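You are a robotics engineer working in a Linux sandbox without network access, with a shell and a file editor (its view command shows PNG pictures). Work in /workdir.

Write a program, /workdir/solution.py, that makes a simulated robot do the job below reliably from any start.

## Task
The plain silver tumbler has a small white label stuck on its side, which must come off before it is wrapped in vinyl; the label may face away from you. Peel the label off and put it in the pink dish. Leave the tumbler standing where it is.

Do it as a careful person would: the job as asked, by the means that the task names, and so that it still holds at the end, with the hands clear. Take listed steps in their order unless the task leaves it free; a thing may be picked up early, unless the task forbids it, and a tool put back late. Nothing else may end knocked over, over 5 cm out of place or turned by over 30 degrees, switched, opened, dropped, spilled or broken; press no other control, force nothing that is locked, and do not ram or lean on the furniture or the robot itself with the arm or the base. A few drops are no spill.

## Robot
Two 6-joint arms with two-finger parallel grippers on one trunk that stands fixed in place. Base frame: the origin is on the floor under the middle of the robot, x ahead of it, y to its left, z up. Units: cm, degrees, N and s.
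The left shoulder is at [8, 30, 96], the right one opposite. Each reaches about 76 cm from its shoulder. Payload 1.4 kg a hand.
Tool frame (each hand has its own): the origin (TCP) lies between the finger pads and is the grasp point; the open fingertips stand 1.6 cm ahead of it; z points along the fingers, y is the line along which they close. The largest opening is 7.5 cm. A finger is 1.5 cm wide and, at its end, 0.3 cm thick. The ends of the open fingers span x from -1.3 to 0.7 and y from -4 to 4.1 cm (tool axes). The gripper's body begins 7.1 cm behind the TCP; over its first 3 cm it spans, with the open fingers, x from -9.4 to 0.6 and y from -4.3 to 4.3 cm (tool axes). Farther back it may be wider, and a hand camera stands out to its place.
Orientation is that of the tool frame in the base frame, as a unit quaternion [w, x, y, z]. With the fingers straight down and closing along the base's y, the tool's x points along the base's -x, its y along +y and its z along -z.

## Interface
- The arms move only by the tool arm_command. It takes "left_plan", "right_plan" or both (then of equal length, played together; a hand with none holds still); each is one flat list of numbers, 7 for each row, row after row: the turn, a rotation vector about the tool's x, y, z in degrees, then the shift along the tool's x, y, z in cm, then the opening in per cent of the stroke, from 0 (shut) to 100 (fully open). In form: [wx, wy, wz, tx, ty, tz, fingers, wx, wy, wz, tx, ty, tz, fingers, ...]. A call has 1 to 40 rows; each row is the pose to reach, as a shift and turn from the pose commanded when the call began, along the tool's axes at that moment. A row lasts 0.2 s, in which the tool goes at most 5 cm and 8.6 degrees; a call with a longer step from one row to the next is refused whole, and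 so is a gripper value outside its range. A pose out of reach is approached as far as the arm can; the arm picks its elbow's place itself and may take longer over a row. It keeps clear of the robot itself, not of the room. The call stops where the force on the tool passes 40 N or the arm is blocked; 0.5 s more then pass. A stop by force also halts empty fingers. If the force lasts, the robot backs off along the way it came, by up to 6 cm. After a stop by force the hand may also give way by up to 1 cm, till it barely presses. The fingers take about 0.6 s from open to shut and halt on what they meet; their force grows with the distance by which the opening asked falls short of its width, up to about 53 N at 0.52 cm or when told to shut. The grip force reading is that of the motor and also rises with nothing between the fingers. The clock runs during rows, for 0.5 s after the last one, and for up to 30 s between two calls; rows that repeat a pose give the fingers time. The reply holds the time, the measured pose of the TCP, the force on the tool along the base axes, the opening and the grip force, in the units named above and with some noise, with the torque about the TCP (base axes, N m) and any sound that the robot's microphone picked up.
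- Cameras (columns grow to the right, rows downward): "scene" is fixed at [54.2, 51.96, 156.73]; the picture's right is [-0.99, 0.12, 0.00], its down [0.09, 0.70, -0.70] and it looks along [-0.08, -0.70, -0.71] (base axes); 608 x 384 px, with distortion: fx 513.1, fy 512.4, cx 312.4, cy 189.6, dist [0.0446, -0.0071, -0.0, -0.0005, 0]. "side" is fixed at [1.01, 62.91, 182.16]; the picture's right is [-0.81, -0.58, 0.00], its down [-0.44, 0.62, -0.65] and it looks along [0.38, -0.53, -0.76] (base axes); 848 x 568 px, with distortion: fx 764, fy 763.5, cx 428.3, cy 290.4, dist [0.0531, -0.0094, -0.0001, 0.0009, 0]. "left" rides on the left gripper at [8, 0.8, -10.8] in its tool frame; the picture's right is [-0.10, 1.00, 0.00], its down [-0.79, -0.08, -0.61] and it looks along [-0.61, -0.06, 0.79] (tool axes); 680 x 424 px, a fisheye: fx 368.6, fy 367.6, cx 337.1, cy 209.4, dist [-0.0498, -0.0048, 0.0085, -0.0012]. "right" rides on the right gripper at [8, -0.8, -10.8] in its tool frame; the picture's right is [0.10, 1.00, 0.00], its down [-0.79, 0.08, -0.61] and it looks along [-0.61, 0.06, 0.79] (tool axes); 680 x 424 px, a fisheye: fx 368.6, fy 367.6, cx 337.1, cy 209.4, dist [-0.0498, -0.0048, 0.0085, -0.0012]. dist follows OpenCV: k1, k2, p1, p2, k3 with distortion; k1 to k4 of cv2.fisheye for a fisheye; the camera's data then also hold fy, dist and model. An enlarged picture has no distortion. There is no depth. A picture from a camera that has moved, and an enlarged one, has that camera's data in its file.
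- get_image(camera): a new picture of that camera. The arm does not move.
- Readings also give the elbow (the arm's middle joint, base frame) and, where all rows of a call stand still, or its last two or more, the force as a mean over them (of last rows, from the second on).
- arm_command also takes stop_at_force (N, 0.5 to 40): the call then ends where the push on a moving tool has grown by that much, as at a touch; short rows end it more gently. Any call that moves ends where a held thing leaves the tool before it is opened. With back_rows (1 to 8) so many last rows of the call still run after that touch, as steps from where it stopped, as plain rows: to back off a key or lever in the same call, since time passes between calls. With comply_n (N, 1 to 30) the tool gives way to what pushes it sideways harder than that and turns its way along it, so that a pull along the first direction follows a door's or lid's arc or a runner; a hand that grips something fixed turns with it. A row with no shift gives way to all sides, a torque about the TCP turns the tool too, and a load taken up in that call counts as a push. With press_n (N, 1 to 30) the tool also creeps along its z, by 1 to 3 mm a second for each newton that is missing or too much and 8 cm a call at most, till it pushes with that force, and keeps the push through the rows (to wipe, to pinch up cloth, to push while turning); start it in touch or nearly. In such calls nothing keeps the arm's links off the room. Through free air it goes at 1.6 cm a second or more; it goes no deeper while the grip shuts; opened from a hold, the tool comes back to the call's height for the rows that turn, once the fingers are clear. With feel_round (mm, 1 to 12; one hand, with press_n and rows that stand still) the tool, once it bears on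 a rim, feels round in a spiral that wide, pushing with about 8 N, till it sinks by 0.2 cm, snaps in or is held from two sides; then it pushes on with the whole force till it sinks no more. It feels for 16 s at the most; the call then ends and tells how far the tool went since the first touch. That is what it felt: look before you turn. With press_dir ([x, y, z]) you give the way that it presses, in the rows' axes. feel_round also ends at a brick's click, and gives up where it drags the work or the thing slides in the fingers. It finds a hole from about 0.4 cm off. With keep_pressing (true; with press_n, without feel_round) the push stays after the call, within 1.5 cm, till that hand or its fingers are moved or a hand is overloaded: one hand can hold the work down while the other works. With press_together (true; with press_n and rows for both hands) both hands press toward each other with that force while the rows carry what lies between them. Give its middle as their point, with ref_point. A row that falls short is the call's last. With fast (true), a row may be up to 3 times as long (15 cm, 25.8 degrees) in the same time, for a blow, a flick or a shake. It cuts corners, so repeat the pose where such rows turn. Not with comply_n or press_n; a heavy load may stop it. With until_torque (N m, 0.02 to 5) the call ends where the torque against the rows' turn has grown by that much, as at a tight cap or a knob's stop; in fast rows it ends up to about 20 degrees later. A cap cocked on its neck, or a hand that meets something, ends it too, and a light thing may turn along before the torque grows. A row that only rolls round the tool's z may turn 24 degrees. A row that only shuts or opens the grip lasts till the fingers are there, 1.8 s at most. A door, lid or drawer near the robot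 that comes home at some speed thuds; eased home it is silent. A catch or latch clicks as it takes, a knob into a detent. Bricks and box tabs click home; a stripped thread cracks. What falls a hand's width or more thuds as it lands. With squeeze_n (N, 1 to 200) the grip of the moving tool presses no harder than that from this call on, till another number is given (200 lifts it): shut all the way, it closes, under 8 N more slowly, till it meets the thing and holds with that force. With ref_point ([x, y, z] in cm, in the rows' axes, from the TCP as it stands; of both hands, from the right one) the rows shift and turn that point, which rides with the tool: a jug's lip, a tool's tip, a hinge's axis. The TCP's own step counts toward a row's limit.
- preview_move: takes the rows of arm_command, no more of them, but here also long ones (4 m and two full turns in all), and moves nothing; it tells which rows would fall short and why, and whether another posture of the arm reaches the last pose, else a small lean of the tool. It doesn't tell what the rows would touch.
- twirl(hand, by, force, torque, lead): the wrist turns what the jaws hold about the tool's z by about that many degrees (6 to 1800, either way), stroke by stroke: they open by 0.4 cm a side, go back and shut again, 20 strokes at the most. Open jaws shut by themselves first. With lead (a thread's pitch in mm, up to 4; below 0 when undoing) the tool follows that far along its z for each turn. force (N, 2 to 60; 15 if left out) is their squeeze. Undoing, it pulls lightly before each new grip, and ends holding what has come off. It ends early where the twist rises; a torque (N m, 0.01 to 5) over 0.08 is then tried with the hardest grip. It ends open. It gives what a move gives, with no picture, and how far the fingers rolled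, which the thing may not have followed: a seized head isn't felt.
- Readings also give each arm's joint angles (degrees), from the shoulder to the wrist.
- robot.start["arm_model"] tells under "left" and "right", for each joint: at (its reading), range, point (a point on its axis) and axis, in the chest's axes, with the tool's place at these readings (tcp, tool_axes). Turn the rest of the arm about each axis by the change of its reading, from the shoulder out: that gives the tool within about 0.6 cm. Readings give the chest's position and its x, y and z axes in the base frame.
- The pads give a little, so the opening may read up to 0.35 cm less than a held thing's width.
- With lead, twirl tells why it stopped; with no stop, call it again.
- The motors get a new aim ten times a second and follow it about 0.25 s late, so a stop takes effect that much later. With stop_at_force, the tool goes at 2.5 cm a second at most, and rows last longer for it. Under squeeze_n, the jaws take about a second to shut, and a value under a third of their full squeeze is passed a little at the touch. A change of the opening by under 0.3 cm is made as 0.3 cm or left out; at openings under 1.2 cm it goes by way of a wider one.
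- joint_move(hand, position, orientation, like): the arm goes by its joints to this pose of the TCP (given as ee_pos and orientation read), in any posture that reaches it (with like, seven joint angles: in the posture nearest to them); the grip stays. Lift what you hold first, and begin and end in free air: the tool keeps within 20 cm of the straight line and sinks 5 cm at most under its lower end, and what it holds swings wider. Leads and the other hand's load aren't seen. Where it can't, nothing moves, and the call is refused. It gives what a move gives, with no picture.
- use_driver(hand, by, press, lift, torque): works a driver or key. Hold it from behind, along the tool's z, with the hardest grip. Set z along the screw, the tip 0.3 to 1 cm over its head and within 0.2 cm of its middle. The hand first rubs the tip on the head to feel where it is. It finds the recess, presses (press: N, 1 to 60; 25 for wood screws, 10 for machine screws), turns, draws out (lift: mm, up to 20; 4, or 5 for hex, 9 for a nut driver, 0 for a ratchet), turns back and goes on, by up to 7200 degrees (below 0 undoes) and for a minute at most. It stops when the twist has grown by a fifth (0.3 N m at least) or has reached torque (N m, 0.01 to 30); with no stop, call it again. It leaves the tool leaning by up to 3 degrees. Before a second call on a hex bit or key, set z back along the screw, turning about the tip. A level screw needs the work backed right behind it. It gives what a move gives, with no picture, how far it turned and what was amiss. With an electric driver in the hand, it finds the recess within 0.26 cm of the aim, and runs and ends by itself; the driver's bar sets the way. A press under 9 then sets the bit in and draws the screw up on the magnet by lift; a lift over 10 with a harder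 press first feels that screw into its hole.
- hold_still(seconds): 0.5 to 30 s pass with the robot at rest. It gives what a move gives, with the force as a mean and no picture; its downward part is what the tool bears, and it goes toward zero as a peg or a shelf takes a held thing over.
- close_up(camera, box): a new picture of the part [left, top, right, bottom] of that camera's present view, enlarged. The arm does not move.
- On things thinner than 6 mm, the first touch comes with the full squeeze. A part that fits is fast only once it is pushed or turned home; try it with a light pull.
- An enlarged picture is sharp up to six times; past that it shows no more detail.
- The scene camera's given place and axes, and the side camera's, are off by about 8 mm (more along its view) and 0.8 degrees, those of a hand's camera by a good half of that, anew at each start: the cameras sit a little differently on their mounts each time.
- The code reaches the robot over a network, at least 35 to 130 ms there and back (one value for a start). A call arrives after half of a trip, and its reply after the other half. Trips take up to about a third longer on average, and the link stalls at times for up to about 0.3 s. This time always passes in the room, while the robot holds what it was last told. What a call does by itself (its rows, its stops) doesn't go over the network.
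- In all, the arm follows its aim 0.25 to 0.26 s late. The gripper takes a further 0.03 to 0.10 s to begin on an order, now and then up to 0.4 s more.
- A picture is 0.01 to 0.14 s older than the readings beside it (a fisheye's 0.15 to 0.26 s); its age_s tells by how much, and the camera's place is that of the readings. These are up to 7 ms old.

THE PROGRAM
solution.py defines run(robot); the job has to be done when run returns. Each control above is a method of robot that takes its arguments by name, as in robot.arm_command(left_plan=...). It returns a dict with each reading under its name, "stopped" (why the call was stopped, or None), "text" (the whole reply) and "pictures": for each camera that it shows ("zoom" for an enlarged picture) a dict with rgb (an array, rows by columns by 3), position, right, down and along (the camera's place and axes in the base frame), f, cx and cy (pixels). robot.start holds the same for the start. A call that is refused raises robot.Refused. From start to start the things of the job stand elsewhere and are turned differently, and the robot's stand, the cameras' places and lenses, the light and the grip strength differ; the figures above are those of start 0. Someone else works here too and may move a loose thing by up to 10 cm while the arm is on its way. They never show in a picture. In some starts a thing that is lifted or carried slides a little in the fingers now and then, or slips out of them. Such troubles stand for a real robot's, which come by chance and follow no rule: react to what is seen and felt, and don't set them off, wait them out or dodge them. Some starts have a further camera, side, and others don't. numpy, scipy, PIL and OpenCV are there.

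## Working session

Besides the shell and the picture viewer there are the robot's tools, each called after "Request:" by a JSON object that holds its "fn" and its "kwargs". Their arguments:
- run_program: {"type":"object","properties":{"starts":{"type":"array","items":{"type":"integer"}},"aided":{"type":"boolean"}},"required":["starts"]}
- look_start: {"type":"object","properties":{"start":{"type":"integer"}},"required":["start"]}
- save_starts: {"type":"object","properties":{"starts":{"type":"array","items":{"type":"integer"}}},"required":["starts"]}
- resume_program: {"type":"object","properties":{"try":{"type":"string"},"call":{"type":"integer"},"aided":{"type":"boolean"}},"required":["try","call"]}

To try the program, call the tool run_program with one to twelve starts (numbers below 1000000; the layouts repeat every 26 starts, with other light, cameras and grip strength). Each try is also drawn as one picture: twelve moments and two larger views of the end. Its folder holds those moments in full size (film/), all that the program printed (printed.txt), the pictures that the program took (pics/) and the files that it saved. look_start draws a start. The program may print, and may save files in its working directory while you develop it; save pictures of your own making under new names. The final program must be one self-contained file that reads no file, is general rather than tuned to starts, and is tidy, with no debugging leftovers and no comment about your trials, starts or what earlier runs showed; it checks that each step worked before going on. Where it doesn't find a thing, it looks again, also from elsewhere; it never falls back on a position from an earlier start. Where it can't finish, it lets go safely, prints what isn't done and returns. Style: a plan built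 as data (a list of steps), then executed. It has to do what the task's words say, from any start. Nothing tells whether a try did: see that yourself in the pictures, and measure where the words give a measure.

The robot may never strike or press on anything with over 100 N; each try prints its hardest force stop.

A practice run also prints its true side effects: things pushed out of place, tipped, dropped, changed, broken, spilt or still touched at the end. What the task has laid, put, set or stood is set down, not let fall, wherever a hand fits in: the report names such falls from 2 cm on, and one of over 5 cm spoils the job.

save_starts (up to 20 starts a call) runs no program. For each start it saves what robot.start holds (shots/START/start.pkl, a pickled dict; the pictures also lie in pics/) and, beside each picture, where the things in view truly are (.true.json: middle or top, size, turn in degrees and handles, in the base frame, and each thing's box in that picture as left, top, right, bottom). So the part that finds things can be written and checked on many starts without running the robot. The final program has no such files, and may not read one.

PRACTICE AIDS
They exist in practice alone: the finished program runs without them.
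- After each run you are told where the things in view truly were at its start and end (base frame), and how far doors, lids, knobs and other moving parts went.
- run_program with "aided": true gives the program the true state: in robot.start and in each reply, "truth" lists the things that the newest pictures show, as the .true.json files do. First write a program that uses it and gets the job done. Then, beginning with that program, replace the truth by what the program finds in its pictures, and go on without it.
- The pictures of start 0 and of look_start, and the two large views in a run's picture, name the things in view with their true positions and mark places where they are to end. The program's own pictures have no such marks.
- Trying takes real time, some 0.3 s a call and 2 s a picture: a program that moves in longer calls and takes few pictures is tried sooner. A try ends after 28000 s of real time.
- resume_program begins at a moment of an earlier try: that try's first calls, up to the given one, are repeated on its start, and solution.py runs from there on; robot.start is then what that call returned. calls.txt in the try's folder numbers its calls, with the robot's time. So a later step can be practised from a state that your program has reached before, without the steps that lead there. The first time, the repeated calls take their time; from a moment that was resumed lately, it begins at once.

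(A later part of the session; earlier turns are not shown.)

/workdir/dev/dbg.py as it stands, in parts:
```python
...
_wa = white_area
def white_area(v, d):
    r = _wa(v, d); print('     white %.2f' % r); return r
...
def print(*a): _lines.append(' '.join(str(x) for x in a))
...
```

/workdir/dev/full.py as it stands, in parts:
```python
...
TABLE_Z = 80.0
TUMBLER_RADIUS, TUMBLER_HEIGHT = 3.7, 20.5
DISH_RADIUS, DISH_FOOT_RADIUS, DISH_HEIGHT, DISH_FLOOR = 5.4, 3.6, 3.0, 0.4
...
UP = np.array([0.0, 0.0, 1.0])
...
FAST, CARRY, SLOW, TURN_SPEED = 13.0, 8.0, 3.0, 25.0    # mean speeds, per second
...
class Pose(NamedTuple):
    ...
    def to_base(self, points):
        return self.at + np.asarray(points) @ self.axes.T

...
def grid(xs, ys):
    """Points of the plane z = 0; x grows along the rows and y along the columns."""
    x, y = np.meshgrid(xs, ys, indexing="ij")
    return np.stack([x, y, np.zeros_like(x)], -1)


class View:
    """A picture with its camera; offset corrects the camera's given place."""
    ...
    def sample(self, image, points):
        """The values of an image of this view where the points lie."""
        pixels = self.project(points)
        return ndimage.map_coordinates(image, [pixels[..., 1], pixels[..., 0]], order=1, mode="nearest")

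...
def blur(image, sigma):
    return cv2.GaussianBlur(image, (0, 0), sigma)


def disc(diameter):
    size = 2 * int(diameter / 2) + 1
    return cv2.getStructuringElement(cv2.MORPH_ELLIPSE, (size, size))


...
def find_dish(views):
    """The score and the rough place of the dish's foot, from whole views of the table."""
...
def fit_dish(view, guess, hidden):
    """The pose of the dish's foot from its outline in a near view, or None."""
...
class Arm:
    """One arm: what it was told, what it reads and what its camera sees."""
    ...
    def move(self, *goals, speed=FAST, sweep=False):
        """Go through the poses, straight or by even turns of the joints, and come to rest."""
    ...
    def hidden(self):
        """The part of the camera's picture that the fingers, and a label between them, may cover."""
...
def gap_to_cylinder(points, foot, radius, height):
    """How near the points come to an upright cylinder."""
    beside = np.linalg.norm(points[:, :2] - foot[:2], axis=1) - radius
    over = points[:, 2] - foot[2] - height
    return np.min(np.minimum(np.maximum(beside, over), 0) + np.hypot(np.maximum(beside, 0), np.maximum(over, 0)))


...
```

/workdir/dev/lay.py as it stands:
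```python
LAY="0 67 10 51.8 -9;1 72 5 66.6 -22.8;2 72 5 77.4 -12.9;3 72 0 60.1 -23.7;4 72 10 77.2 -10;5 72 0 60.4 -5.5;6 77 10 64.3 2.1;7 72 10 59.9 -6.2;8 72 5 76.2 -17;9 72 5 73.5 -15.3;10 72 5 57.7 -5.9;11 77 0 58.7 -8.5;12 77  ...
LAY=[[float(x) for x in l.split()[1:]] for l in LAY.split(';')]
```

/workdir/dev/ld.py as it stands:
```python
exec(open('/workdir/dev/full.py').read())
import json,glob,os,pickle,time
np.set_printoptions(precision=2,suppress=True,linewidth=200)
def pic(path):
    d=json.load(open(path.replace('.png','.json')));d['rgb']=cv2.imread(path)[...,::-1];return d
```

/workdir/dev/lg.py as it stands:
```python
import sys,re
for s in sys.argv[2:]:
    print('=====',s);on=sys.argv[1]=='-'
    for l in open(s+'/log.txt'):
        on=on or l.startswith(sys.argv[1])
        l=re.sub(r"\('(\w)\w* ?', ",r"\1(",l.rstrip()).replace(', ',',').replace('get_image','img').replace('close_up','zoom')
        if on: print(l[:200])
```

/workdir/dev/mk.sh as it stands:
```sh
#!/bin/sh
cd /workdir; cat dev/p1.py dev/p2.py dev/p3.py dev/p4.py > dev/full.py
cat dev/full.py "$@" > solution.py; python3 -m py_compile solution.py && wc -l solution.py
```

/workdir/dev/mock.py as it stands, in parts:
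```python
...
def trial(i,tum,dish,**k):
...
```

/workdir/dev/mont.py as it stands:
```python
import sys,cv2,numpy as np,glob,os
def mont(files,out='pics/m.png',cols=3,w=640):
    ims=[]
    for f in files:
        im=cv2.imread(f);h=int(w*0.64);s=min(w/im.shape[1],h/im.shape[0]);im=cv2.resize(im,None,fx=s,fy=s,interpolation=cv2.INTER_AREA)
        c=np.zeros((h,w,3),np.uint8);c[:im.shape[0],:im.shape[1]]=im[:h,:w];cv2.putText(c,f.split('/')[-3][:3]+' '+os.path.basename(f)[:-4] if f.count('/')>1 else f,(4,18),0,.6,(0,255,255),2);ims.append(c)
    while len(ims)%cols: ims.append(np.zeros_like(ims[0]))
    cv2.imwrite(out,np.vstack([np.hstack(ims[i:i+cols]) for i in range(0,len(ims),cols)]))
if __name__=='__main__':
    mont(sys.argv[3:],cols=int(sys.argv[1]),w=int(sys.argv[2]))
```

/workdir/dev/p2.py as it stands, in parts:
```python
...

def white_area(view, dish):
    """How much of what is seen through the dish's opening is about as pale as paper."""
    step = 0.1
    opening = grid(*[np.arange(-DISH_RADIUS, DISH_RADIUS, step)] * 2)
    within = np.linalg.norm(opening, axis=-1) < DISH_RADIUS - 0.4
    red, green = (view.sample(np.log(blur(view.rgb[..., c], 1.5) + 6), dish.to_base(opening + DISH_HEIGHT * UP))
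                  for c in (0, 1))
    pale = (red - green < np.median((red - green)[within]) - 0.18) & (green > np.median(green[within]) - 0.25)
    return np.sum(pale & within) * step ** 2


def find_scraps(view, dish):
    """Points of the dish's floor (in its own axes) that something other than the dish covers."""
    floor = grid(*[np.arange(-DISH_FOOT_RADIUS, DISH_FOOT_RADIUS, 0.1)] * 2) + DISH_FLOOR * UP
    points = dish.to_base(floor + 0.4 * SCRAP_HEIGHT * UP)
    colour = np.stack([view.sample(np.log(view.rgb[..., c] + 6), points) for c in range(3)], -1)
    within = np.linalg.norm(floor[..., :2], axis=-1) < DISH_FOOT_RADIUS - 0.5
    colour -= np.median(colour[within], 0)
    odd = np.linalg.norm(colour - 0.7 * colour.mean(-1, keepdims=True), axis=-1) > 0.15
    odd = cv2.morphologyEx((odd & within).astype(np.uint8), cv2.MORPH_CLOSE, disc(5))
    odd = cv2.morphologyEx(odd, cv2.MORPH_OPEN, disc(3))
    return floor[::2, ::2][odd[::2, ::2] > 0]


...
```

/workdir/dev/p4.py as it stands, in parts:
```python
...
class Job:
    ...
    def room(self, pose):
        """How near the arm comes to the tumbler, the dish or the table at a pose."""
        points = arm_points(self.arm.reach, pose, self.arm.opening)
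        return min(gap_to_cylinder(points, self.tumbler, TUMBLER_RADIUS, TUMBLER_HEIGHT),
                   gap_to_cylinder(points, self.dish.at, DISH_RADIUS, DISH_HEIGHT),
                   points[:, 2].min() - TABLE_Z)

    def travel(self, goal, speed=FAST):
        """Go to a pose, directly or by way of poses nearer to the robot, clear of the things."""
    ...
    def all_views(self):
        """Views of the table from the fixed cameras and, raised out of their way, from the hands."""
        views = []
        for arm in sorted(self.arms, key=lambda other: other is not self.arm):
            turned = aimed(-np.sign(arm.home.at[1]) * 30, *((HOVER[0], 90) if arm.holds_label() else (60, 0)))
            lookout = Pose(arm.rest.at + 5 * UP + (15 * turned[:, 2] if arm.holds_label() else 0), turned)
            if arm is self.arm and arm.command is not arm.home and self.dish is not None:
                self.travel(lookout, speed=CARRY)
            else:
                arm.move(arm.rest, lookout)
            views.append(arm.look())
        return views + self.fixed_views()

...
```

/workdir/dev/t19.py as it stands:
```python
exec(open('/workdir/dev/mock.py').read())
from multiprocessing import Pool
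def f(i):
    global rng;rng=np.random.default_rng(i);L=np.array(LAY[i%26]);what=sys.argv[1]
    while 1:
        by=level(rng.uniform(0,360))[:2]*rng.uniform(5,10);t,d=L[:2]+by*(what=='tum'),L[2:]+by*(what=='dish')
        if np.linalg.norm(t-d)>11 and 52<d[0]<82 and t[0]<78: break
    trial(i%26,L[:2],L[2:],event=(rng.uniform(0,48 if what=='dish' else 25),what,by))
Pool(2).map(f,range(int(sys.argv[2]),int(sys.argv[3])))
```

```bash
cd /workdir && sed -i 's/52<d\[0\]<82/50<d[0]<82/' dev/t19.py
time OMP_NUM_THREADS=1 timeout 200 python3 dev/t19.py tum 0 26 | cut -c1-300
cat > dev/t20.py <<'E'
exec(open('/workdir/dev/mock.py').read())
def f(i):
    global rng;rng=np.random.default_rng(i);L=np.array(LAY[i%26])
    F=[['dish']*1,['dish']*3,['fit']*1,['fit']*2,['label']*2,['label']*9,['pinch']*2,['pinch']*99,['shows']*2,['shows']*9][i%10]
    builtins.print(F[0],len(F),end=' ');trial(i%26,L[:2],L[2:],faults=F)
list(map(f,range(30)))
E
time OMP_NUM_THREADS=1 timeout 300 python3 dev/t20.py | cut -c1-260
```

```text
0 [67. 10.] [52. -9.] Done t 66 room 2.8 pitch 7 drop [-0.4 -0.   2.8] ['moved tum [-4. -5.] at 2'] 
1 [72.  5.] [ 67. -23.] Done t 65 room 4.1 pitch 4 drop [-0.1 -1.4  2.4] ['moved tum [-10.  -1.] at 8'] 
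4 [72. 10.] [ 77. -10.] Not done: set the fingertips t 109 room 6.2 pitch 0 drop None ['moved tum [ 5. -1.] at 15'] [('set the finger', 'the fingertips are [-0.2  0.1 -2.1] cm and 0.0 degrees off the label'), ('set the finger', 'the fingertips are [-0.2  0.1 -2. ] cm and -0.0 degrees off the label')
5 [72.  0.] [60. -6.] Done t 67 room 0.6 pitch 5 drop [-1.5 -0.9  2.6] ['moved tum [ 3. -9.] at 16'] 
2 [72.  5.] [ 77. -13.] Done t 80 room 4.5 pitch 5 drop [-1.  -0.4  3.3] ['moved tum [-0.  6.] at 21'] [('set the finger', 'the label is not where it was')]
3 [72.  0.] [ 60. -24.] Done t 81 room 5.0 pitch 6 drop [-1.5  0.   3.1] ['moved tum [5. 3.] at 21'] [('set the finger', 'the label is not where it was')]
6 [77. 10.] [64.  2.] Done t 83 room -1.2 pitch 4 drop [-0.3 -0.3  2.1] ['moved tum [-5.  5.] at 27'] [('set the finger', 'the label is not where it was')]
7 [72. 10.] [60. -6.] Done t 72 room 4.1 pitch 4 drop [-1.5  0.3  2.7] ['moved tum [ 1. -6.] at 10'] 
8 [72.  5.] [ 76. -17.] Done t 72 room 6.0 pitch 4 drop [-1.5  0.1  3.2] ['moved tum [-5.  9.] at 9'] 
12 [77.  5.] [ 61. -19.] Done t 78 room 6.3 pitch 4 drop [-0.5  2.3  3.2] ['moved tum [-0. 10.] at 11'] 
9 [72.  5.] [ 74. -15.] Done t 70 room 6.0 pitch 4 drop [-0.2 -0.8  2.4] ['moved tum [ 4. -5.] at 16'] [('set the finger', 'the label is not where it was')]
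13 [77.  5.] [ 69. -19.] Done t 81 room 5.0 pitch 4 drop [-1.  -1.   3.2] ['moved tum [-4. -3.] at 24'] [('set the finger', 'the label is not where it was')]
10 [72.  5.] [58. -6.] Done t 84 room 3.3 pitch 4 drop [-1.3  0.4  2.4] ['moved tum [ 6. -2.] at 22'] [('set the finger', 'the label is not where it was')]
11 [77.  0.] [59. -8.] Done t 72 room 2.7 pitch 4 drop [-0.5  1.5  2.3] ['moved tum [-4. -3.] at 10'] 
14 [77.  5.] [ 80. -12.] Done t 86 room 3.5 pitch 4 drop [-1.3 -0.6  4. ] ['moved tum [-5. -6.] at 21'] [('set the finger', 'the label is not where it was')]
15 [72. 10.] [65. -8.] Done t 74 room 5.2 pitch 4 drop [-0.8 -1.2  2.1] ['moved tum [-3.  4.] at 16'] 
16 [72.  5.] [65. -8.] Done t 102 room 6.3 pitch 4 drop [-1.3 -0.   2.9] ['moved tum [6. 4.] at 17'] [('set the finger', 'the fingertips are [-0.2  0.1 -2.1] cm and 0.0 degrees off the label')]
20 [67.  5.] [ 69. -12.] Done t 65 room 4.9 pitch 4 drop [-0.8 -1.8  2.8] ['moved tum [-1.  7.] at 3'] 
17 [67.  5.] [ 56. -11.] Done t 73 room 4.6 pitch 4 drop [-0.7  1.   2.7] ['moved tum [ 3. -5.] at 17'] 
18 [72.  5.] [ 72. -10.] Done t 72 room 4.5 pitch 4 drop [-1.3  0.   2.6] ['moved tum [-7.  5.] at 9'] 
21 [72.  5.] [ 65. -19.] Done t 78 room 6.3 pitch 4 drop [-0.3  0.9  2.4] ['moved tum [ 2. -8.] at 18'] [('set the finger', 'the label is not where it was')]
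19 [72. 10.] [54.  1.] Done t 70 room 6.3 pitch 4 drop [-1.3 -0.9  3. ] ['moved tum [-8.  5.] at 9'] 
22 [72.  0.] [ 63. -14.] Done t 64 room 6.3 pitch 4 drop [-0.8 -1.3  2. ] ['moved tum [-4.  4.] at 3'] 
24 [67. 10.] [63. -2.] Done t 73 room 6.3 pitch 4 drop [-1.3 -1.1  2.8] ['moved tum [-3.  6.] at 14'] 
23 [77.  5.] [ 71. -24.] Done t 64 room 6.3 pitch 4 drop [-0.6 -1.5  2.3] ['moved tum [-3. -8.] at 3'] 
25 [67.  5.] [ 50. -13.] Done t 74 room 6.3 pitch 4 drop [-0.2  0.7  2.4] ['moved tum [3. 4.] at 10'] 
dish 1 0 [67. 10.] [52. -9.] Done t 77 room 6.3 pitch 4 drop [-1.6 -0.6  2.7]  [('find the tumbl', 'no pink dish in sight')]
dish 3 
real	0m32.145s
user	1m0.580s
sys	0m0.417s
Traceback (most recent call last):
  File "/workdir/dev/t20.py", line 6, in <module>
    list(map(f,range(30)))
    ~~~~^^^^^^^^^^^^^^^^^^
  File "/workdir/dev/t20.py", line 5, in f
    builtins.print(F[0],len(F),end=' ');trial(i%26,L[:2],L[2:],faults=F)
                                        ~~~~~^^^^^^^^^^^^^^^^^^^^^^^^^^^
  File "<string>", line 67, in trial
  File "<string>", line 1093, in run
  File "<string>", line 1071, in trouble_in
  File "<string>", line 1042, in let_go
  File "<string>", line 771, in park
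  File "<string>", line 745, in travel
  File "<string>", line 739, in room
AttributeError: 'NoneType' object has no attribute 'at'

real	0m2.798s
user	0m2.672s
sys	0m0.080s
```

```bash
cd /workdir && python3 - <<'E'
p=open('dev/p4.py').read()
p=p.replace('''        return min(gap_to_cylinder(points, self.tumbler, TUMBLER_RADIUS, TUMBLER_HEIGHT),
                   gap_to_cylinder(points, self.dish.at, DISH_RADIUS, DISH_HEIGHT),
                   points[:, 2].min() - TABLE_Z)
''','''        gaps = [points[:, 2].min() - TABLE_Z]
        if self.tumbler is not None:
            gaps.append(gap_to_cylinder(points, self.tumbler, TUMBLER_RADIUS, TUMBLER_HEIGHT))
        if self.dish is not None:
            gaps.append(gap_to_cylinder(points, self.dish.at, DISH_RADIUS, DISH_HEIGHT))
        return min(gaps)
''')
p=p.replace('''            if arm is self.arm and arm.command is not arm.home and self.dish is not None:
                self.travel(lookout, speed=CARRY)
            else:
                arm.move(arm.rest, lookout)
''','''            if arm is self.arm and arm.command is not arm.home:
                self.travel(lookout, speed=CARRY)
            else:
                arm.move(arm.rest, lookout)
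''')
open('dev/p4.py','w').write(p)
E
dev/mk.sh dev/dbg.py;time OMP_NUM_THREADS=1 timeout 300 python3 dev/t20.py | cut -c1-260
```

```text
1164 solution.py
dish 1 0 [67. 10.] [52. -9.] Done t 77 room 6.3 pitch 4 drop [-1.6 -0.6  2.7]  [('find the tumbl', 'no pink dish in sight')]
dish 3 1 [72.  5.] [ 67. -23.] Not done: find the tumbler a t 15 room 9.0 pitch 0 drop None  [('find the tumbl', 'no pink dish in sight'), ('find the tumbl', 'no pink dish in sight'), ('find the tumbl', 'no pink dish in sight')]
fit 1 2 [72.  5.] [ 77. -13.] Done t 81 room 4.2 pitch 4 drop [-0.5 -0.1  2.8]  [('look into the ', 'the hand does not see the dish')]
fit 2 3 [72.  0.] [ 60. -24.] Done t 90 room 4.7 pitch 4 drop [-0.5 -0.7  2.6]  [('look into the ', 'the hand does not see the dish'), ('look into the ', 'the hand does not see the dish')]
label 2 4 [72. 10.] [ 77. -10.] Done t 78 room 3.6 pitch 5 drop [-1.3 -0.7  3.9]  
label 9 5 [72.  0.] [60. -6.] Not done: find the label; se t 74 room 5.7 pitch 0 drop None  [('find the label', 'no label in sight'), ('find the label', 'no label in sight')]
pinch 2 6 [77. 10.] [64.  2.] Done t 64 room 2.9 pitch 4 drop [-1.   1.2  2.7]  
pinch 99 7 [72. 10.] [60. -6.] Not done: pinch the label; p t 106 room 6.2 pitch 0 drop None  [('pinch the labe', 'the fingers hold no label (opening 0.0 cm)'), ('pinch the labe', 'the fingers hold no label (opening 0.0 cm)'), ('pinch the labe', 'the fingers h
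shows 2 8 [72.  5.] [ 76. -17.] Done t 109 room 6.3 pitch 4 drop [-2.8  0.3  3.4]  [('set it down in', 'the dish is not where it was'), ('set it down in', 'the dish is not where it was')]
shows 9 9 [72.  5.] [ 74. -15.] Not done: set it down in the t 134 room 4.7 pitch 45 drop [-15.4  28.3   2.5]  [('set it down in', 'the dish is not where it was'), ('set it down in', 'the dish is not where it was'), ('set it down in', 'the dish is not where it
dish 1 10 [72.  5.] [58. -6.] Done t 76 room 4.5 pitch 4 drop [-0.9  0.9  2.3]  [('find the tumbl', 'no pink dish in sight')]
dish 3 11 [77.  0.] [59. -8.] Not done: find the tumbler a t 15 room 9.0 pitch 0 drop None  [('find the tumbl', 'no pink dish in sight'), ('find the tumbl', 'no pink dish in sight'), ('find the tumbl', 'no pink dish in sight')]
fit 1 12 [77.  5.] [ 61. -19.] Done t 97 room 6.3 pitch 4 drop [-1.6  1.3  3.1]  [('look into the ', 'the hand does not see the dish')]
fit 2 13 [77.  5.] [ 69. -19.] Done t 97 room 6.2 pitch 5 drop [-0.8  0.3  2.7]  [('look into the ', 'the hand does not see the dish'), ('look into the ', 'the hand does not see the dish')]
label 2 14 [77.  5.] [ 80. -12.] Done t 72 room 5.9 pitch 5 drop [-2.2 -0.6  4.1]  
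label 9 15 [72. 10.] [65. -8.] Not done: find the label; se t 65 room 9.0 pitch 0 drop None  [('find the label', 'no label in sight'), ('find the label', 'no label in sight')]
pinch 2 16 [72.  5.] [65. -8.] Done t 71 room 5.5 pitch 4 drop [-1.3 -0.1  2. ]  
pinch 99 17 [67.  5.] [ 56. -11.] Not done: pinch the label; p t 106 room 4.8 pitch 0 drop None  [('pinch the labe', 'the fingers hold no label (opening 0.0 cm)'), ('pinch the labe', 'the fingers hold no label (opening 0.0 cm)'), ('pinch the labe', 'the finger
shows 2 18 [72.  5.] [ 72. -10.] Done t 112 room 6.3 pitch 4 drop [-1.2  0.   2.5]  [('set it down in', 'the dish is not where it was'), ('set it down in', 'the dish is not where it was')]
shows 9 19 [72. 10.] [54.  1.] Not done: set it down in the t 138 room 1.9 pitch 45 drop [ 2.3 13.3  2.5]  [('set it down in', 'the dish is not where it was'), ('set it down in', 'the dish is not where it was'), ('set it down in', 'the dish is not where it was
dish 1 20 [67.  5.] [ 69. -12.] Done t 72 room 4.9 pitch 8 drop [-1.1  0.   3. ]  [('find the tumbl', 'no pink dish in sight')]
dish 3 21 [72.  5.] [ 65. -19.] Not done: find the tumbler a t 15 room 9.0 pitch 0 drop None  [('find the tumbl', 'no pink dish in sight'), ('find the tumbl', 'no pink dish in sight'), ('find the tumbl', 'no pink dish in sight')]
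fit 1 22 [72.  0.] [ 63. -14.] Done t 84 room 6.3 pitch 4 drop [-0.9  1.3  2.5]  [('look into the ', 'the hand does not see the dish')]
fit 2 23 [77.  5.] [ 71. -24.] Done t 92 room 4.6 pitch 5 drop [ 0.6 -1.8  2.6]  [('look into the ', 'the hand does not see the dish'), ('look into the ', 'the hand does not see the dish')]
label 2 24 [67. 10.] [63. -2.] Done t 76 room 4.0 pitch 4 drop [-1.9  0.3  2.7]  
label 9 25 [67.  5.] [ 50. -13.] Not done: find the label; se t 54 room 7.8 pitch 0 drop None  [('find the label', 'no label in sight'), ('find the label', 'no label in sight')]
pinch 2 0 [67. 10.] [52. -9.] Done t 66 room 6.3 pitch 4 drop [-1.5  0.2  2.1]  
pinch 99 1 [72.  5.] [ 67. -23.] Not done: pinch the label; p t 103 room 6.2 pitch 0 drop None  [('pinch the labe', 'the fingers hold no label (opening 0.0 cm)'), ('pinch the labe', 'the fingers hold no label (opening 0.0 cm)'), ('pinch the labe', 'the fingers
shows 2 2 [72.  5.] [ 77. -13.] Done t 110 room 4.6 pitch 4 drop [-2.   0.1  3.9]  [('set it down in', 'the dish is not where it was'), ('set it down in', 'the dish is not where it was')]
shows 9 3 [72.  0.] [ 60. -24.] Not done: set it down in the t 125 room 4.9 pitch 45 drop [-2.  31.7  2.5]  [('set it down in', 'the dish is not where it was'), ('set it down in', 'the dish is not where it was'), ('set it down in', 'the dish is not where it wa
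real	1m4.933s
user	1m4.467s
sys	0m0.231s
```

Request:
{"fn": "run_program", "kwargs": {"starts": [13,4,19,3,26,27,31,32], "aided": true}}

```text
start 13: the program ran to its end; ended at 86 s after 47 calls; force stops 0; side effects: size label was let fall 3 cm into its place; picture: runs/035_start13/film.png
truly, at the start (base frame, cm): size label middle [73.3, 5.0, 95.0], turned -90.0 degrees; scrap dish middle [69.3, -18.9, 81.5], turned -75.0 degrees; vinyl wad middle [69.7, -20.3, 81.1], turned -75.0 degrees; vinyl wad middle [69.1, -17.8, 81.0], turned -75.0 degrees
truly, at the end (base frame, cm): size label middle [67.8, -19.1, 80.4], turned -161.0 degrees; scrap dish middle [69.3, -18.9, 81.5], turned -75.0 degrees; vinyl wad middle [69.7, -20.3, 81.1], turned -75.0 degrees; vinyl wad middle [69.1, -17.8, 81.0], turned -75.0 degrees
truly, parts that move: weeding pen button slides from 0 (shut) to 5 (open) mm: -0 at the start, -0 to -0 on the way, -0 at the end

start 4: the program ran to its end; ended at 83 s after 46 calls; force stops 0; side effects: size label was let fall 3 cm into its place; picture: runs/035_start4/film.png
truly, at the start (base frame, cm): size label middle [68.3, 10.0, 95.0], turned -90.0 degrees; scrap dish middle [77.2, -10.0, 81.5], turned -131.0 degrees; blank tumbler middle [72.0, 10.0, 90.2], turned -180.0 degrees; vinyl squeegee middle [79.0, -40.1, 80.5], turned -82.0 degrees; vinyl wad middle [76.3, -11.1, 81.1], turned -131.0 degrees; vinyl wad middle [78.0, -9.2, 81.0], turned -131.0 degrees; resin ball middle [80.2, 47.9, 82.3], turned -90.0 degrees
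truly, at the end (base frame, cm): size label middle [75.1, -9.8, 80.4], turned 151.0 degrees; scrap dish middle [77.2, -10.0, 81.5], turned -131.0 degrees; blank tumbler middle [72.1, 10.0, 90.2], turned 180.0 degrees; resin ball middle [80.2, 47.9, 82.3], turned -90.0 degrees
truly, parts that move: weeding pen button slides from 0 (shut) to 5 (open) mm: -0 at the start, -0 to -0 on the way, -0 at the end

start 19: the program ran to its end; ended at 81 s after 45 calls; force stops 0; side effects: none; picture: runs/035_start19/film.png
truly, at the start (base frame, cm): size label middle [68.3, 10.0, 95.0], turned -90.0 degrees; scrap dish middle [54.2, 0.8, 81.5], turned 86.0 degrees; vinyl wad middle [54.3, 2.3, 81.1], turned 86.0 degrees; vinyl wad middle [54.1, -0.3, 81.0], turned 86.0 degrees; blank tumbler middle [72.0, 10.0, 90.2], turned -180.0 degrees; vinyl squeegee middle [79.0, -40.1, 80.5], turned -82.0 degrees; resin ball middle [80.2, 47.9, 82.3], turned -90.0 degrees
truly, at the end (base frame, cm): size label middle [52.5, 2.3, 80.4], turned 165.0 degrees; scrap dish middle [54.2, 0.8, 81.5], turned 86.0 degrees; vinyl wad middle [54.0, -0.3, 81.0], turned 86.0 degrees; vinyl wad middle [54.2, 2.3, 81.1], turned 86.0 degrees; blank tumbler middle [72.0, 10.0, 90.2], turned 180.0 degrees; vinyl squeegee middle [79.0, -40.1, 80.5], turned -82.0 degrees

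start 3: the program ran to its end; ended at 80 s after 47 calls; force stops 0; side effects: size label was let fall 2 cm into its place; picture: runs/035_start3/film.png
truly, at the start (base frame, cm): size label middle [68.3, 0.0, 95.0], turned -90.0 degrees; scrap dish middle [60.1, -23.7, 81.5], turned -160.0 degrees; vinyl wad middle [58.7, -24.2, 81.1], turned -160.0 degrees; vinyl wad middle [61.2, -23.4, 81.0], turned -160.0 degrees; resin ball middle [80.2, 37.9, 82.3], turned -90.0 degrees; blank tumbler middle [72.0, 0.0, 90.2], turned -180.0 degrees
truly, at the end (base frame, cm): size label middle [59.7, -22.2, 80.4], turned -39.0 degrees; scrap dish middle [60.1, -23.7, 81.5], turned -160.0 degrees; vinyl wad middle [58.7, -24.2, 81.1], turned -160.0 degrees; vinyl wad middle [61.2, -23.4, 81.0], turned -160.0 degrees; resin ball middle [80.2, 37.9, 82.3], turned -90.0 degrees; blank tumbler middle [72.0, 0.0, 90.2], turned 180.0 degrees
truly, parts that move: weeding pen button slides from 0 (shut) to 5 (open) mm: -0 at the start, -0 to -0 on the way, -0 at the end

start 26: the program ran to its end; ended at 95 s after 53 calls; force stops 0; side effects: none; picture: runs/035_start26/film.png
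truly, at the start (base frame, cm): size label middle [63.3, 10.0, 95.0], turned -90.0 degrees; scrap dish middle [51.8, -9.0, 81.5], turned -112.0 degrees; vinyl wad middle [51.3, -10.4, 81.1], turned -112.0 degrees; vinyl wad middle [52.3, -8.0, 81.0], turned -112.0 degrees; blank tumbler middle [67.0, 10.0, 90.2], turned -180.0 degrees; vinyl squeegee middle [74.0, -40.1, 80.5], turned -82.0 degrees; resin ball middle [75.2, 47.9, 82.3], turned -90.0 degrees; tumbler cradle middle [79.5, -27.0, 82.1], turned -90.0 degrees; vinyl overhang middle [79.2, 20.1, 83.6], its own corners [[78.7, 20.2, 80.0], [78.7, 20.2, 80.0], [79.6, 19.9, 80.0], [79.6, 19.9, 80.0]], 39% lying open; paint brush middle [79.5, -48.0, 80.4], turned -2.0 degrees
truly, at the end (base frame, cm): size label middle [51.6, -9.9, 81.6], turned -55.0 degrees; scrap dish middle [51.8, -9.0, 81.5], turned -112.0 degrees; vinyl wad middle [51.3, -10.4, 81.1], turned -112.0 degrees; vinyl wad middle [52.3, -8.0, 81.0], turned -112.0 degrees; blank tumbler middle [67.0, 10.0, 90.2], turned 180.0 degrees; vinyl squeegee middle [74.0, -40.1, 80.5], turned -82.0 degrees; resin ball middle [75.2, 47.9, 82.3], turned -90.0 degrees; vinyl overhang middle [79.2, 20.1, 83.6], its own corners [[78.7, 20.2, 80.0], [78.7, 20.2, 80.0], [79.6, 19.9, 80.0], [79.6, 19.9, 80.0]], 39% lying open
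  trouble: the label is not seen in the dish
  trouble: the label is not seen in the dish
Not done: see that it lies in the dish; take the hand away; see that the tumbler stands

start 27: the program ran to its end; ended at 76 s after 45 calls; force stops 0; side effects: none; picture: runs/035_start27/film.png
truly, at the start (base frame, cm): size label middle [68.3, 5.0, 95.0], turned -90.0 degrees; scrap dish middle [66.6, -22.8, 81.5], turned -40.0 degrees; vinyl wad middle [65.8, -22.0, 81.0], turned -40.0 degrees; vinyl wad middle [67.8, -23.7, 81.1], turned -40.0 degrees; blank tumbler middle [72.0, 5.0, 90.2], turned -180.0 degrees; resin ball middle [80.2, 42.9, 82.3], turned -90.0 degrees; vinyl squeegee middle [79.0, -45.1, 80.5], turned -82.0 degrees
truly, at the end (base frame, cm): size label middle [66.5, -23.8, 81.2], turned -15.0 degrees; scrap dish middle [66.6, -22.8, 81.5], turned -40.0 degrees; vinyl wad middle [65.8, -22.0, 81.0], turned -40.0 degrees; vinyl wad middle [67.8, -23.7, 81.1], turned -40.0 degrees; blank tumbler middle [72.1, 5.0, 90.2], turned -180.0 degrees; resin ball middle [80.2, 42.9, 82.3], turned -90.0 degrees
truly, parts that move: weeding pen button slides from 0 (shut) to 5 (open) mm: -0 at the start, -0 to -0 on the way, -0 at the end

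start 31: the program ran to its end; ended at 77 s after 45 calls; force stops 0; side effects: size label was let fall 3 cm into its place; picture: runs/035_start31/film.png
truly, at the start (base frame, cm): size label middle [68.3, 0.0, 95.0], turned -90.0 degrees; scrap dish middle [60.4, -5.5, 81.5], turned -87.0 degrees; vinyl wad middle [60.5, -7.0, 81.1], turned -87.0 degrees; vinyl wad middle [60.4, -4.4, 81.0], turned -87.0 degrees; resin ball middle [80.2, 37.9, 82.3], turned -90.0 degrees; blank tumbler middle [72.0, 0.0, 90.2], turned -180.0 degrees
truly, at the end (base frame, cm): size label middle [58.4, -5.9, 80.4], turned -49.0 degrees; scrap dish middle [60.4, -5.5, 81.5], turned -87.0 degrees; vinyl wad middle [60.5, -7.0, 81.1], turned -87.0 degrees; vinyl wad middle [60.4, -4.4, 81.0], turned -87.0 degrees; blank tumbler middle [72.0, 0.0, 90.2], turned 180.0 degrees; resin ball middle [80.2, 37.9, 82.3], turned -90.0 degrees
truly, parts that move: weeding pen button slides from 0 (shut) to 5 (open) mm: -0 at the start, -0 to -0 on the way, -0 at the end

start 32: the program ran to its end; ended at 73 s after 45 calls; force stops 0; side effects: none; picture: runs/035_start32/film.png
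truly, at the start (base frame, cm): size label middle [73.3, 10.0, 95.0], turned -90.0 degrees; scrap dish middle [64.3, 2.1, 81.5], turned -26.0 degrees; vinyl wad middle [63.3, 2.6, 81.0], turned -26.0 degrees; vinyl wad middle [65.6, 1.5, 81.1], turned -26.0 degrees; blank tumbler middle [77.0, 10.0, 90.2], turned -180.0 degrees
truly, at the end (base frame, cm): size label middle [64.8, 3.0, 80.8], turned -25.0 degrees; scrap dish middle [64.3, 2.1, 81.5], turned -25.0 degrees; vinyl wad middle [63.3, 2.5, 81.0], turned -25.0 degrees; vinyl wad middle [65.7, 1.5, 81.1], turned -26.0 degrees; blank tumbler middle [77.0, 10.0, 90.2], turned 180.0 degrees
truly, parts that move: weeding pen button slides from 0 (shut) to 5 (open) mm: -0 at the start, -0 to -0 on the way, -0 at the end
```

```bash
cd /workdir && cat > dev/sm.py <<'E'
import sys,re
for d in sys.argv[1:]:
    L=open(d+'/log.txt').read().split('\n')
    ce=[l.split('error ')[1].replace(' ','').replace('0.','.') if 'None' in l else re.sub(' +',',',l.split('error ')[1]).replace('0.','.') for l in L if 'camera error' in l]
    tip=[re.sub(' +',' ',l[15:].split(' at ')[0]) for l,n in zip(L,L[1:]) if n.startswith('pinch')]
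    sh=[l[11:].replace(' of ','/') for l in L if l.startswith('     shows')];wh=[l[11:] for l in L if l.startswith('     white')]
    rel=[re.search(r"'size ', \[([^\]]*)",l) for l,n in zip(L,L[2:]) if re.search(r'w=2\.[12]',n) and 'w=1.' in l]
    print(d[5:],' '.join(ce),'|',*tip,'|',*sh,'| white',*wh,'| z',*[m.group(1).split(', ')[2] for m in rel if m])
E
python3 dev/sm.py runs/035_*; ls runs/035_start26/pics | tail -24 | grep png | tr '\n' ' '
```

```text
035_start13 [-.44,.45,.2,] [-.47,.42,.23] | [ 0.02 0.19 -0.42] rot [ 0.2 -0.18 0.61] | 32/34 21/21 | white 0.78 3.97 | z
035_start19 [-.54,-.05,.38] [-.54,-.06,.39] | [-0.05 0.06 -0.38] rot [-0.07 -3.09 -0.34] | 36/36 18/18 | white 0.79 3.87 | z
035_start26 [-.13,-.27,-.06] [-.16,-.26,-.08] | [ 0.1 -0.01 -0.24] rot [-0.43 -4.07 -0.22] | 32/36 20/20 | white 7.59 3.40 3.49 | z
035_start27 [-.1,.1,-.44] [-.13,.12,-.45] | [-0.05 -0.03 -0.38] rot [ 0.03 -2.99 -0.31] | 34/36 18/18 | white 0.80 4.12 | z
035_start3 [-.31,.67,1.06] None [-.28,.68,1.03] | [-0.1 -0.09 -0.33] rot [-0.25 -2.55 0.16] | 36/36 20/20 | white 0.81 3.76 | z
035_start31 [-.19,.14,1.08] [-.17,.13,1.12] | [ 0.17 -0.02 -0.36] rot [-0.06 -3.66 0.3 ] | 34/36 20/20 | white 0.70 3.89 | z
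035_start32 [.18,.61,.35] [.18,.59,.32] | [-0.08 0.03 -0.32] rot [ 0.28 -3.08 -0.49] | 36/36 21/21 | white 0.67 2.67 | z
035_start4 [,.3,-.09,.18] [,.32,-.05,.18] | [ 0.22 -0.01 -0.26] rot [ 0.17 -3.43 -0.24] | 36/36 22/22 | white 0.87 4.00 | z
029_zoom.png 037_left.png 039_left.png 047_left.png 052_left.png 053_zoom.png 057_left.png 059_right.png 060_scene.png 061_side.png 064_left.png 065_zoom.png 
```

```bash
cd /workdir && ls runs/035_start26/pics | grep png | head -12 | tr '\n' ' '; python3 dev/mont.py 4 400 runs/035_start26/pics/00[89]_left.png runs/035_start26/pics/009_zoom.png runs/035_start26/pics/010_zoom.png runs/035_start26/pics/047_left.png runs/035_start26/pics/053_zoom.png runs/035_start26/pics/065_zoom.png runs/035_start32/pics/053_zoom.png; grep "dish \[" runs/035_start26/log.txt
```

```text
000_left.png 000_right.png 000_scene.png 000_side.png 001_scene.png 002_side.png 004_zoom.png 007_zoom.png 010_left.png 011_zoom.png 014_zoom.png 015_zoom.png      dish [52.06 -9.7  80.11] tilt [-1.59 -0.51] tip [ 0.65 -0.62 20.41] pitch 46 low 0.00 plan spare 4.7
     dish [ 52.56 -10.05  80.1 ] tilt [-0.9   0.06] tip [-3.41  2.73 13.03] pitch -4 low 7.67 plan [-0.7  0. ] [-41.  47. -75.] spare 1.2
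     dish [51.91 -9.79 80.25] tilt [-1.59  0.28] tip [-1.93 -3.56 18.65] pitch 47 low 3.85 plan [-0.7  0. ] [-41.  47. -75.] spare 4.8
     dish [51.93 -9.75 80.22] tilt [-1.25 -0.24] tip [-2.09 -3.38 20.08] pitch 46 low 3.81 plan [-0.7  0. ] [-41.  47. -75.] spare 4.9[ WARN:0@0.009] global loadsave.cpp:275 findDecoder imread_('runs/035_start26/pics/00[89]_left.png'): can't open/read file: check file path/integrity
Traceback (most recent call last):
  File "/workdir/dev/mont.py", line 10, in <module>
    mont(sys.argv[3:],cols=int(sys.argv[1]),w=int(sys.argv[2]))
    ~~~~^^^^^^^^^^^^^^^^^^^^^^^^^^^^^^^^^^^^^^^^^^^^^^^^^^^^^^^
  File "/workdir/dev/mont.py", line 5, in mont
    im=cv2.imread(f);h=int(w*0.64);s=min(w/im.shape[1],h/im.shape[0]);im=cv2.resize(im,None,fx=s,fy=s,interpolation=cv2.INTER_AREA)
                                           ^^^^^^^^
AttributeError: 'NoneType' object has no attribute 'shape'
```

View /workdir/pics/m.png

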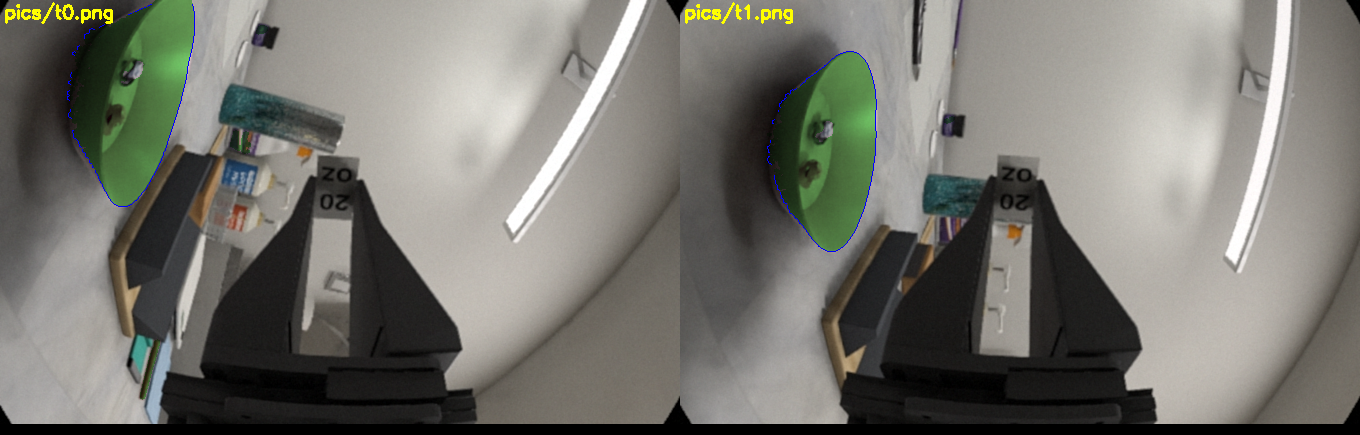

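```bash
cd /workdir && python3 dev/mont.py 3 440 runs/035_start26/pics/010_left.png runs/035_start26/pics/011_zoom.png runs/035_start26/pics/053_zoom.png runs/035_start26/pics/047_left.png runs/035_start26/pics/057_left.png runs/035_start26/pics/059_right.png
```

```text
(no output)
```

View /workdir/pics/m.png

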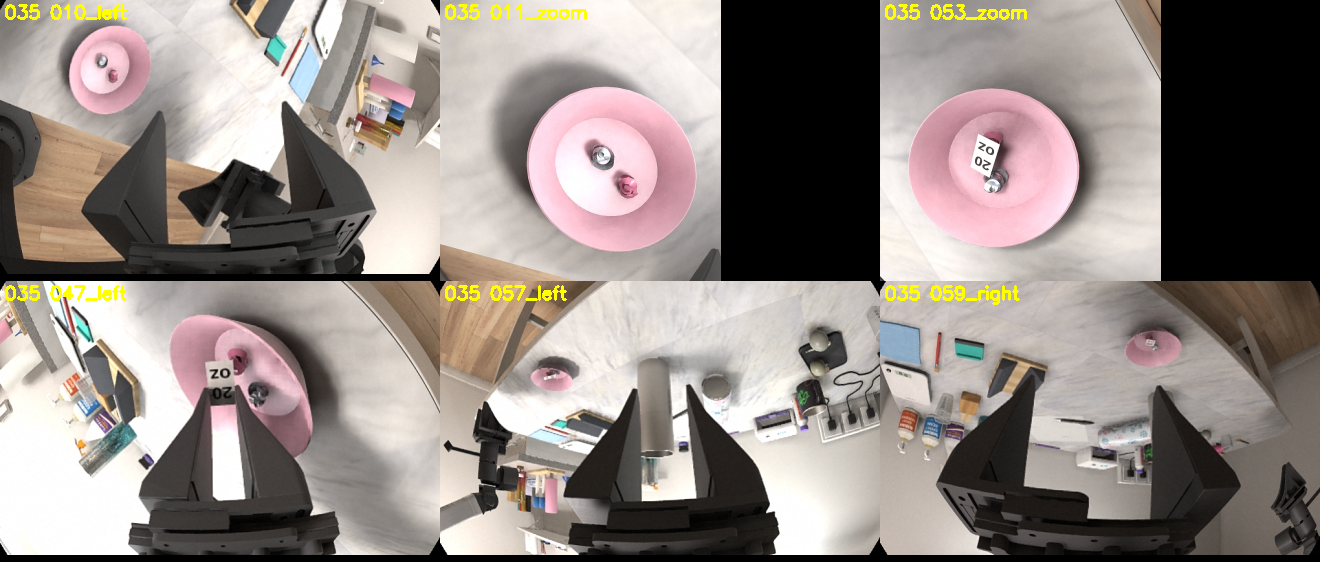

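```bash
cd /workdir && cat > dev/t21.py <<'E'
exec(open('/workdir/dev/ld.py').read())
class R: pass
r=R();r.start=pickle.load(open('shots/4/start.pkl','rb'))
def white2(view, dish, d=25, t=0.12):
    step = 0.1
    opening = grid(*[np.arange(-DISH_RADIUS, DISH_RADIUS, step)] * 2)
    within = np.linalg.norm(opening, axis=-1) < DISH_RADIUS - 0.4
    red, green = (view.sample(np.log(blur(view.rgb[..., c], 1.5) + 6), dish.to_base(opening + DISH_HEIGHT * UP)) for c in (0, 1))
    pink = np.where(within, red - green, np.median((red - green)[within]))
    pale = (cv2.morphologyEx(pink, cv2.MORPH_BLACKHAT, disc(d)) > t) & (pink < np.median(pink[within]) - 0.18) & (green > np.median(green[within]) - 0.25)
    return np.sum(pale & within) * step ** 2
for d in sorted(glob.glob('runs/03[1-9]_*')):
    fs=sorted(glob.glob(d+'/pics/*.png'));out=[]
    for a,b in zip(fs,fs[1:]):
        if a.endswith(('left.png','right.png')) and b.endswith('zoom.png') and int(os.path.basename(a)[:3])+1==int(os.path.basename(b)[:3]):
            arm=Arm(r,a.split('_')[-1][:-4]);arm.width=7.5 if not out else 2.2
            v=View(pic(a));dish=fit_dish(v,Pose(find_dish([v])[1],np.eye(3)),arm.hidden())
            if dish is None: continue
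            z=View(pic(b));out.append('%.1f/%.1f/%.1f'%(white_area(z,dish),white2(z,dish),white2(z,dish,21,.15)))
    print(d[5:],*out)
E
python3 dev/t21.py
```

```text
031_start12 0.8/0.8/0.8 3.1/3.1/3.1
031_start14 0.9/0.9/0.9 4.0/4.0/4.0
031_start2 0.9/0.9/0.9 3.5/3.5/3.5
031_start7 0.9/0.9/0.8 3.7/3.7/3.6
032_start12 0.8/0.8/0.8 3.0/3.0/3.0
032_start13 0.8/0.8/0.8 3.9/3.9/3.9
032_start14 0.9/0.9/0.9 3.9/3.9/3.9
032_start23 0.9/0.9/0.9 1.7/1.7/1.7
033_start23 0.9/0.9/0.9 4.0/4.0/3.5
034_start13 0.8/0.8/0.8 3.9/3.9/3.9
034_start19 0.7/0.7/0.7 3.9/3.9/3.9
034_start23 0.9/0.9/0.9 3.5/3.5/3.5
034_start3 0.9/0.9/0.9 4.1/4.1/4.1
034_start4 0.9/0.9/0.9 4.0/4.0/4.0
034_start9 0.8/0.8/0.8 4.0/4.0/4.0
035_start13 0.8/0.8/0.8 4.0/4.0/4.0
035_start19 0.8/0.8/0.8 3.9/3.9/3.9
035_start26 7.6/1.1/0.6 3.4/3.4/3.4 3.5/3.5/3.5
035_start27 0.8/0.8/0.8 4.1/4.1/4.1
035_start3 0.8/0.8/0.8 3.8/3.8/3.8
035_start31 0.7/0.7/0.7 3.9/3.9/3.9
035_start32 0.7/0.7/0.7 2.7/2.7/2.7
035_start4 0.9/0.9/0.9 4.0/4.0/4.0
```

```bash
cd /workdir && python3 - <<'E'
p=open('dev/p2.py').read()
a=p.index('def white_area');b=p.index('def find_scraps')
p=p[:a]+'''def white_area(view, dish):
    """How much of the dish's opening is filled by patches as pale as paper; broad glare is none."""
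    step = 0.1
    opening = grid(*[np.arange(-DISH_RADIUS, DISH_RADIUS, step)] * 2)
    within = np.linalg.norm(opening, axis=-1) < DISH_RADIUS - 0.4
    points = dish.to_base(opening + DISH_HEIGHT * UP)
    red, green = (view.sample(np.log(blur(view.rgb[..., c], 1.5) + 6), points) for c in (0, 1))
    pale = (green - red - np.median((green - red)[within])) * within
    narrow = cv2.morphologyEx(pale, cv2.MORPH_TOPHAT, disc(2.3 / step)) > 0.15
    bright = green > np.median(green[within]) - 0.25
    return np.sum((pale > 0.18) & narrow & bright) * step ** 2


'''+p[b:]
open('dev/p2.py','w').write(p)
p=open('dev/sm.py').read()
p=p.replace("""rel=[re.search(r"'size ', \\[([^\\]]*)",l) for l,n in zip(L,L[2:]) if re.search(r'w=2\\.[12]',n) and 'w=1.' in l]""","""M=[l for l in L if ' w=' in l];rel=[re.search(r"'size ', \\[([^\\]]*)",x) for l,n,o in zip(M,M[1:],M[2:]) if re.search(r'w=2\\.[12]',n) and 'w=1.' in l for x in(l,o)]""")
p=p.replace("for m in rel if m])","for m in rel if m],[re.sub(' +',' ',l[l.index('plan')+5:l.index(' spare')]) for l in L if ' plan [' in l][-1:])")
open('dev/sm.py','w').write(p)
E
dev/mk.sh dev/dbg.py; python3 dev/t21.py | grep -E "26|32|23"; python3 dev/sm.py runs/03[45]_* | sed 's/ .*| white/ /'; python3 dev/lg.py 'set it down' runs/035_start31 | head -16 | cut -c1-140
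```

```text
1166 solution.py
032_start12 0.8/0.8/0.8 3.0/3.0/3.0
032_start13 0.8/0.8/0.8 3.9/3.9/3.9
032_start14 0.9/0.9/0.9 3.9/3.9/3.9
032_start23 0.9/0.9/0.9 1.7/1.7/1.7
033_start23 0.9/0.9/0.9 3.9/4.0/3.5
034_start23 0.9/0.9/0.9 3.5/3.5/3.5
035_start26 0.6/1.1/0.6 3.4/3.4/3.4 3.5/3.5/3.5
035_start32 0.7/0.7/0.7 2.7/2.7/2.7
034_start13  0.77 0.80 3.90 | z 82.7 80.4 ['[-0.7 0. ] [11. 51. 75.]']
034_start19  0.72 3.90 | z 81.6 80.4 ['[-0.7 1.4] [-15. 51. 75.]']
034_start23  0.87 3.49 | z 82.8 80.9 ['[-1.4 0. ] [ 5. 51. -75.]']
034_start3  0.86 4.10 | z 81.9 80.4 ['[0. 1.4] [-23. 51. 75.]']
034_start4  0.85 3.99 | z 83.9 80.4 ['[-2.8 0. ] [16. 39. 90.]']
034_start9  0.83 4.03 | z 82.6 80.7 ['[-1.4 -0.7] [ 28. 51. -75.]']
035_start13  0.78 3.97 | z 83.1 80.4 ['[-0.7 0. ] [10. 51. 75.]']
035_start19  0.79 3.87 | z 81.8 80.4 ['[-0.7 1.4] [-15. 51. 75.]']
035_start26  7.59 3.40 3.49 | z 82.6 81.6 ['[-0.7 0. ] [-41. 47. -75.]']
035_start27  0.80 4.12 | z 82.3 81.2 ['[-0.7 -1.4] [ 7. 51. -75.]']
035_start3  0.81 3.76 | z 82.7 80.4 ['[-1.4 0. ] [-23. 51. -75.]']
035_start31  0.70 3.89 | z 83.0 80.4 ['[-1.4 0. ] [-34. 51. -75.]']
035_start32  0.67 2.67 | z 82.4 80.8 ['[-1.4 0.7] [-25. 51. -75.]']
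035_start4  0.87 4.00 | z 84.5 80.4 ['[-1.4 0. ] [ 2. 39. 75.]']
===== runs/035_start31
set it down in the dish
  #30 t=53.6 left [56.98,-3.4,88.83] w=1.57  [s([58.1,-4.7,87.9])]
  #31 img [s([58.1,-4.7,87.9],-112.0,88),s([60.4,-5.5,81.5],-87.0,0),b([72.0,0.0,90.2],180.0,0)]
     shows 34 of 36
  #32 t=55.9 left [58.17,-4.22,86.6] w=1.57  [s([59.4,-5.2,85.6])]
  #33 t=57.2 left [58.23,-4.15,86.89] w=1.57  [s([59.4,-5.2,85.7])]
  #34 t=59.4 left [58.05,-4.23,85.47] w=1.57  [s([58.9,-5.0,83.9])]
  #35 t=61.6 left [58.89,-4.83,86.51] w=1.57  [s([59.3,-5.3,84.8])]
  #36 t=63.6 left [58.63,-4.8,84.73] w=1.57  [s([59.1,-5.2,83.0])]
  #37 img [s([59.1,-5.2,83.0],-54.0,40),s([60.4,-5.5,81.5],-87.0,0),b([72.0,0.0,90.2],180.0,0)]
     shows 20 of 20
  #38 t=65.7 left [58.62,-4.8,84.45] w=2.17  [s([58.4,-5.9,80.4])]
  #39 t=68.7 left [58.33,-4.68,87.46] w=2.17  [s([58.4,-5.9,80.4])]
see that it lies in the dish
  #40 t=71.3 left [57.79,-8.19,100.89] w=2.17  [s([58.4,-5.9,80.4])]
```

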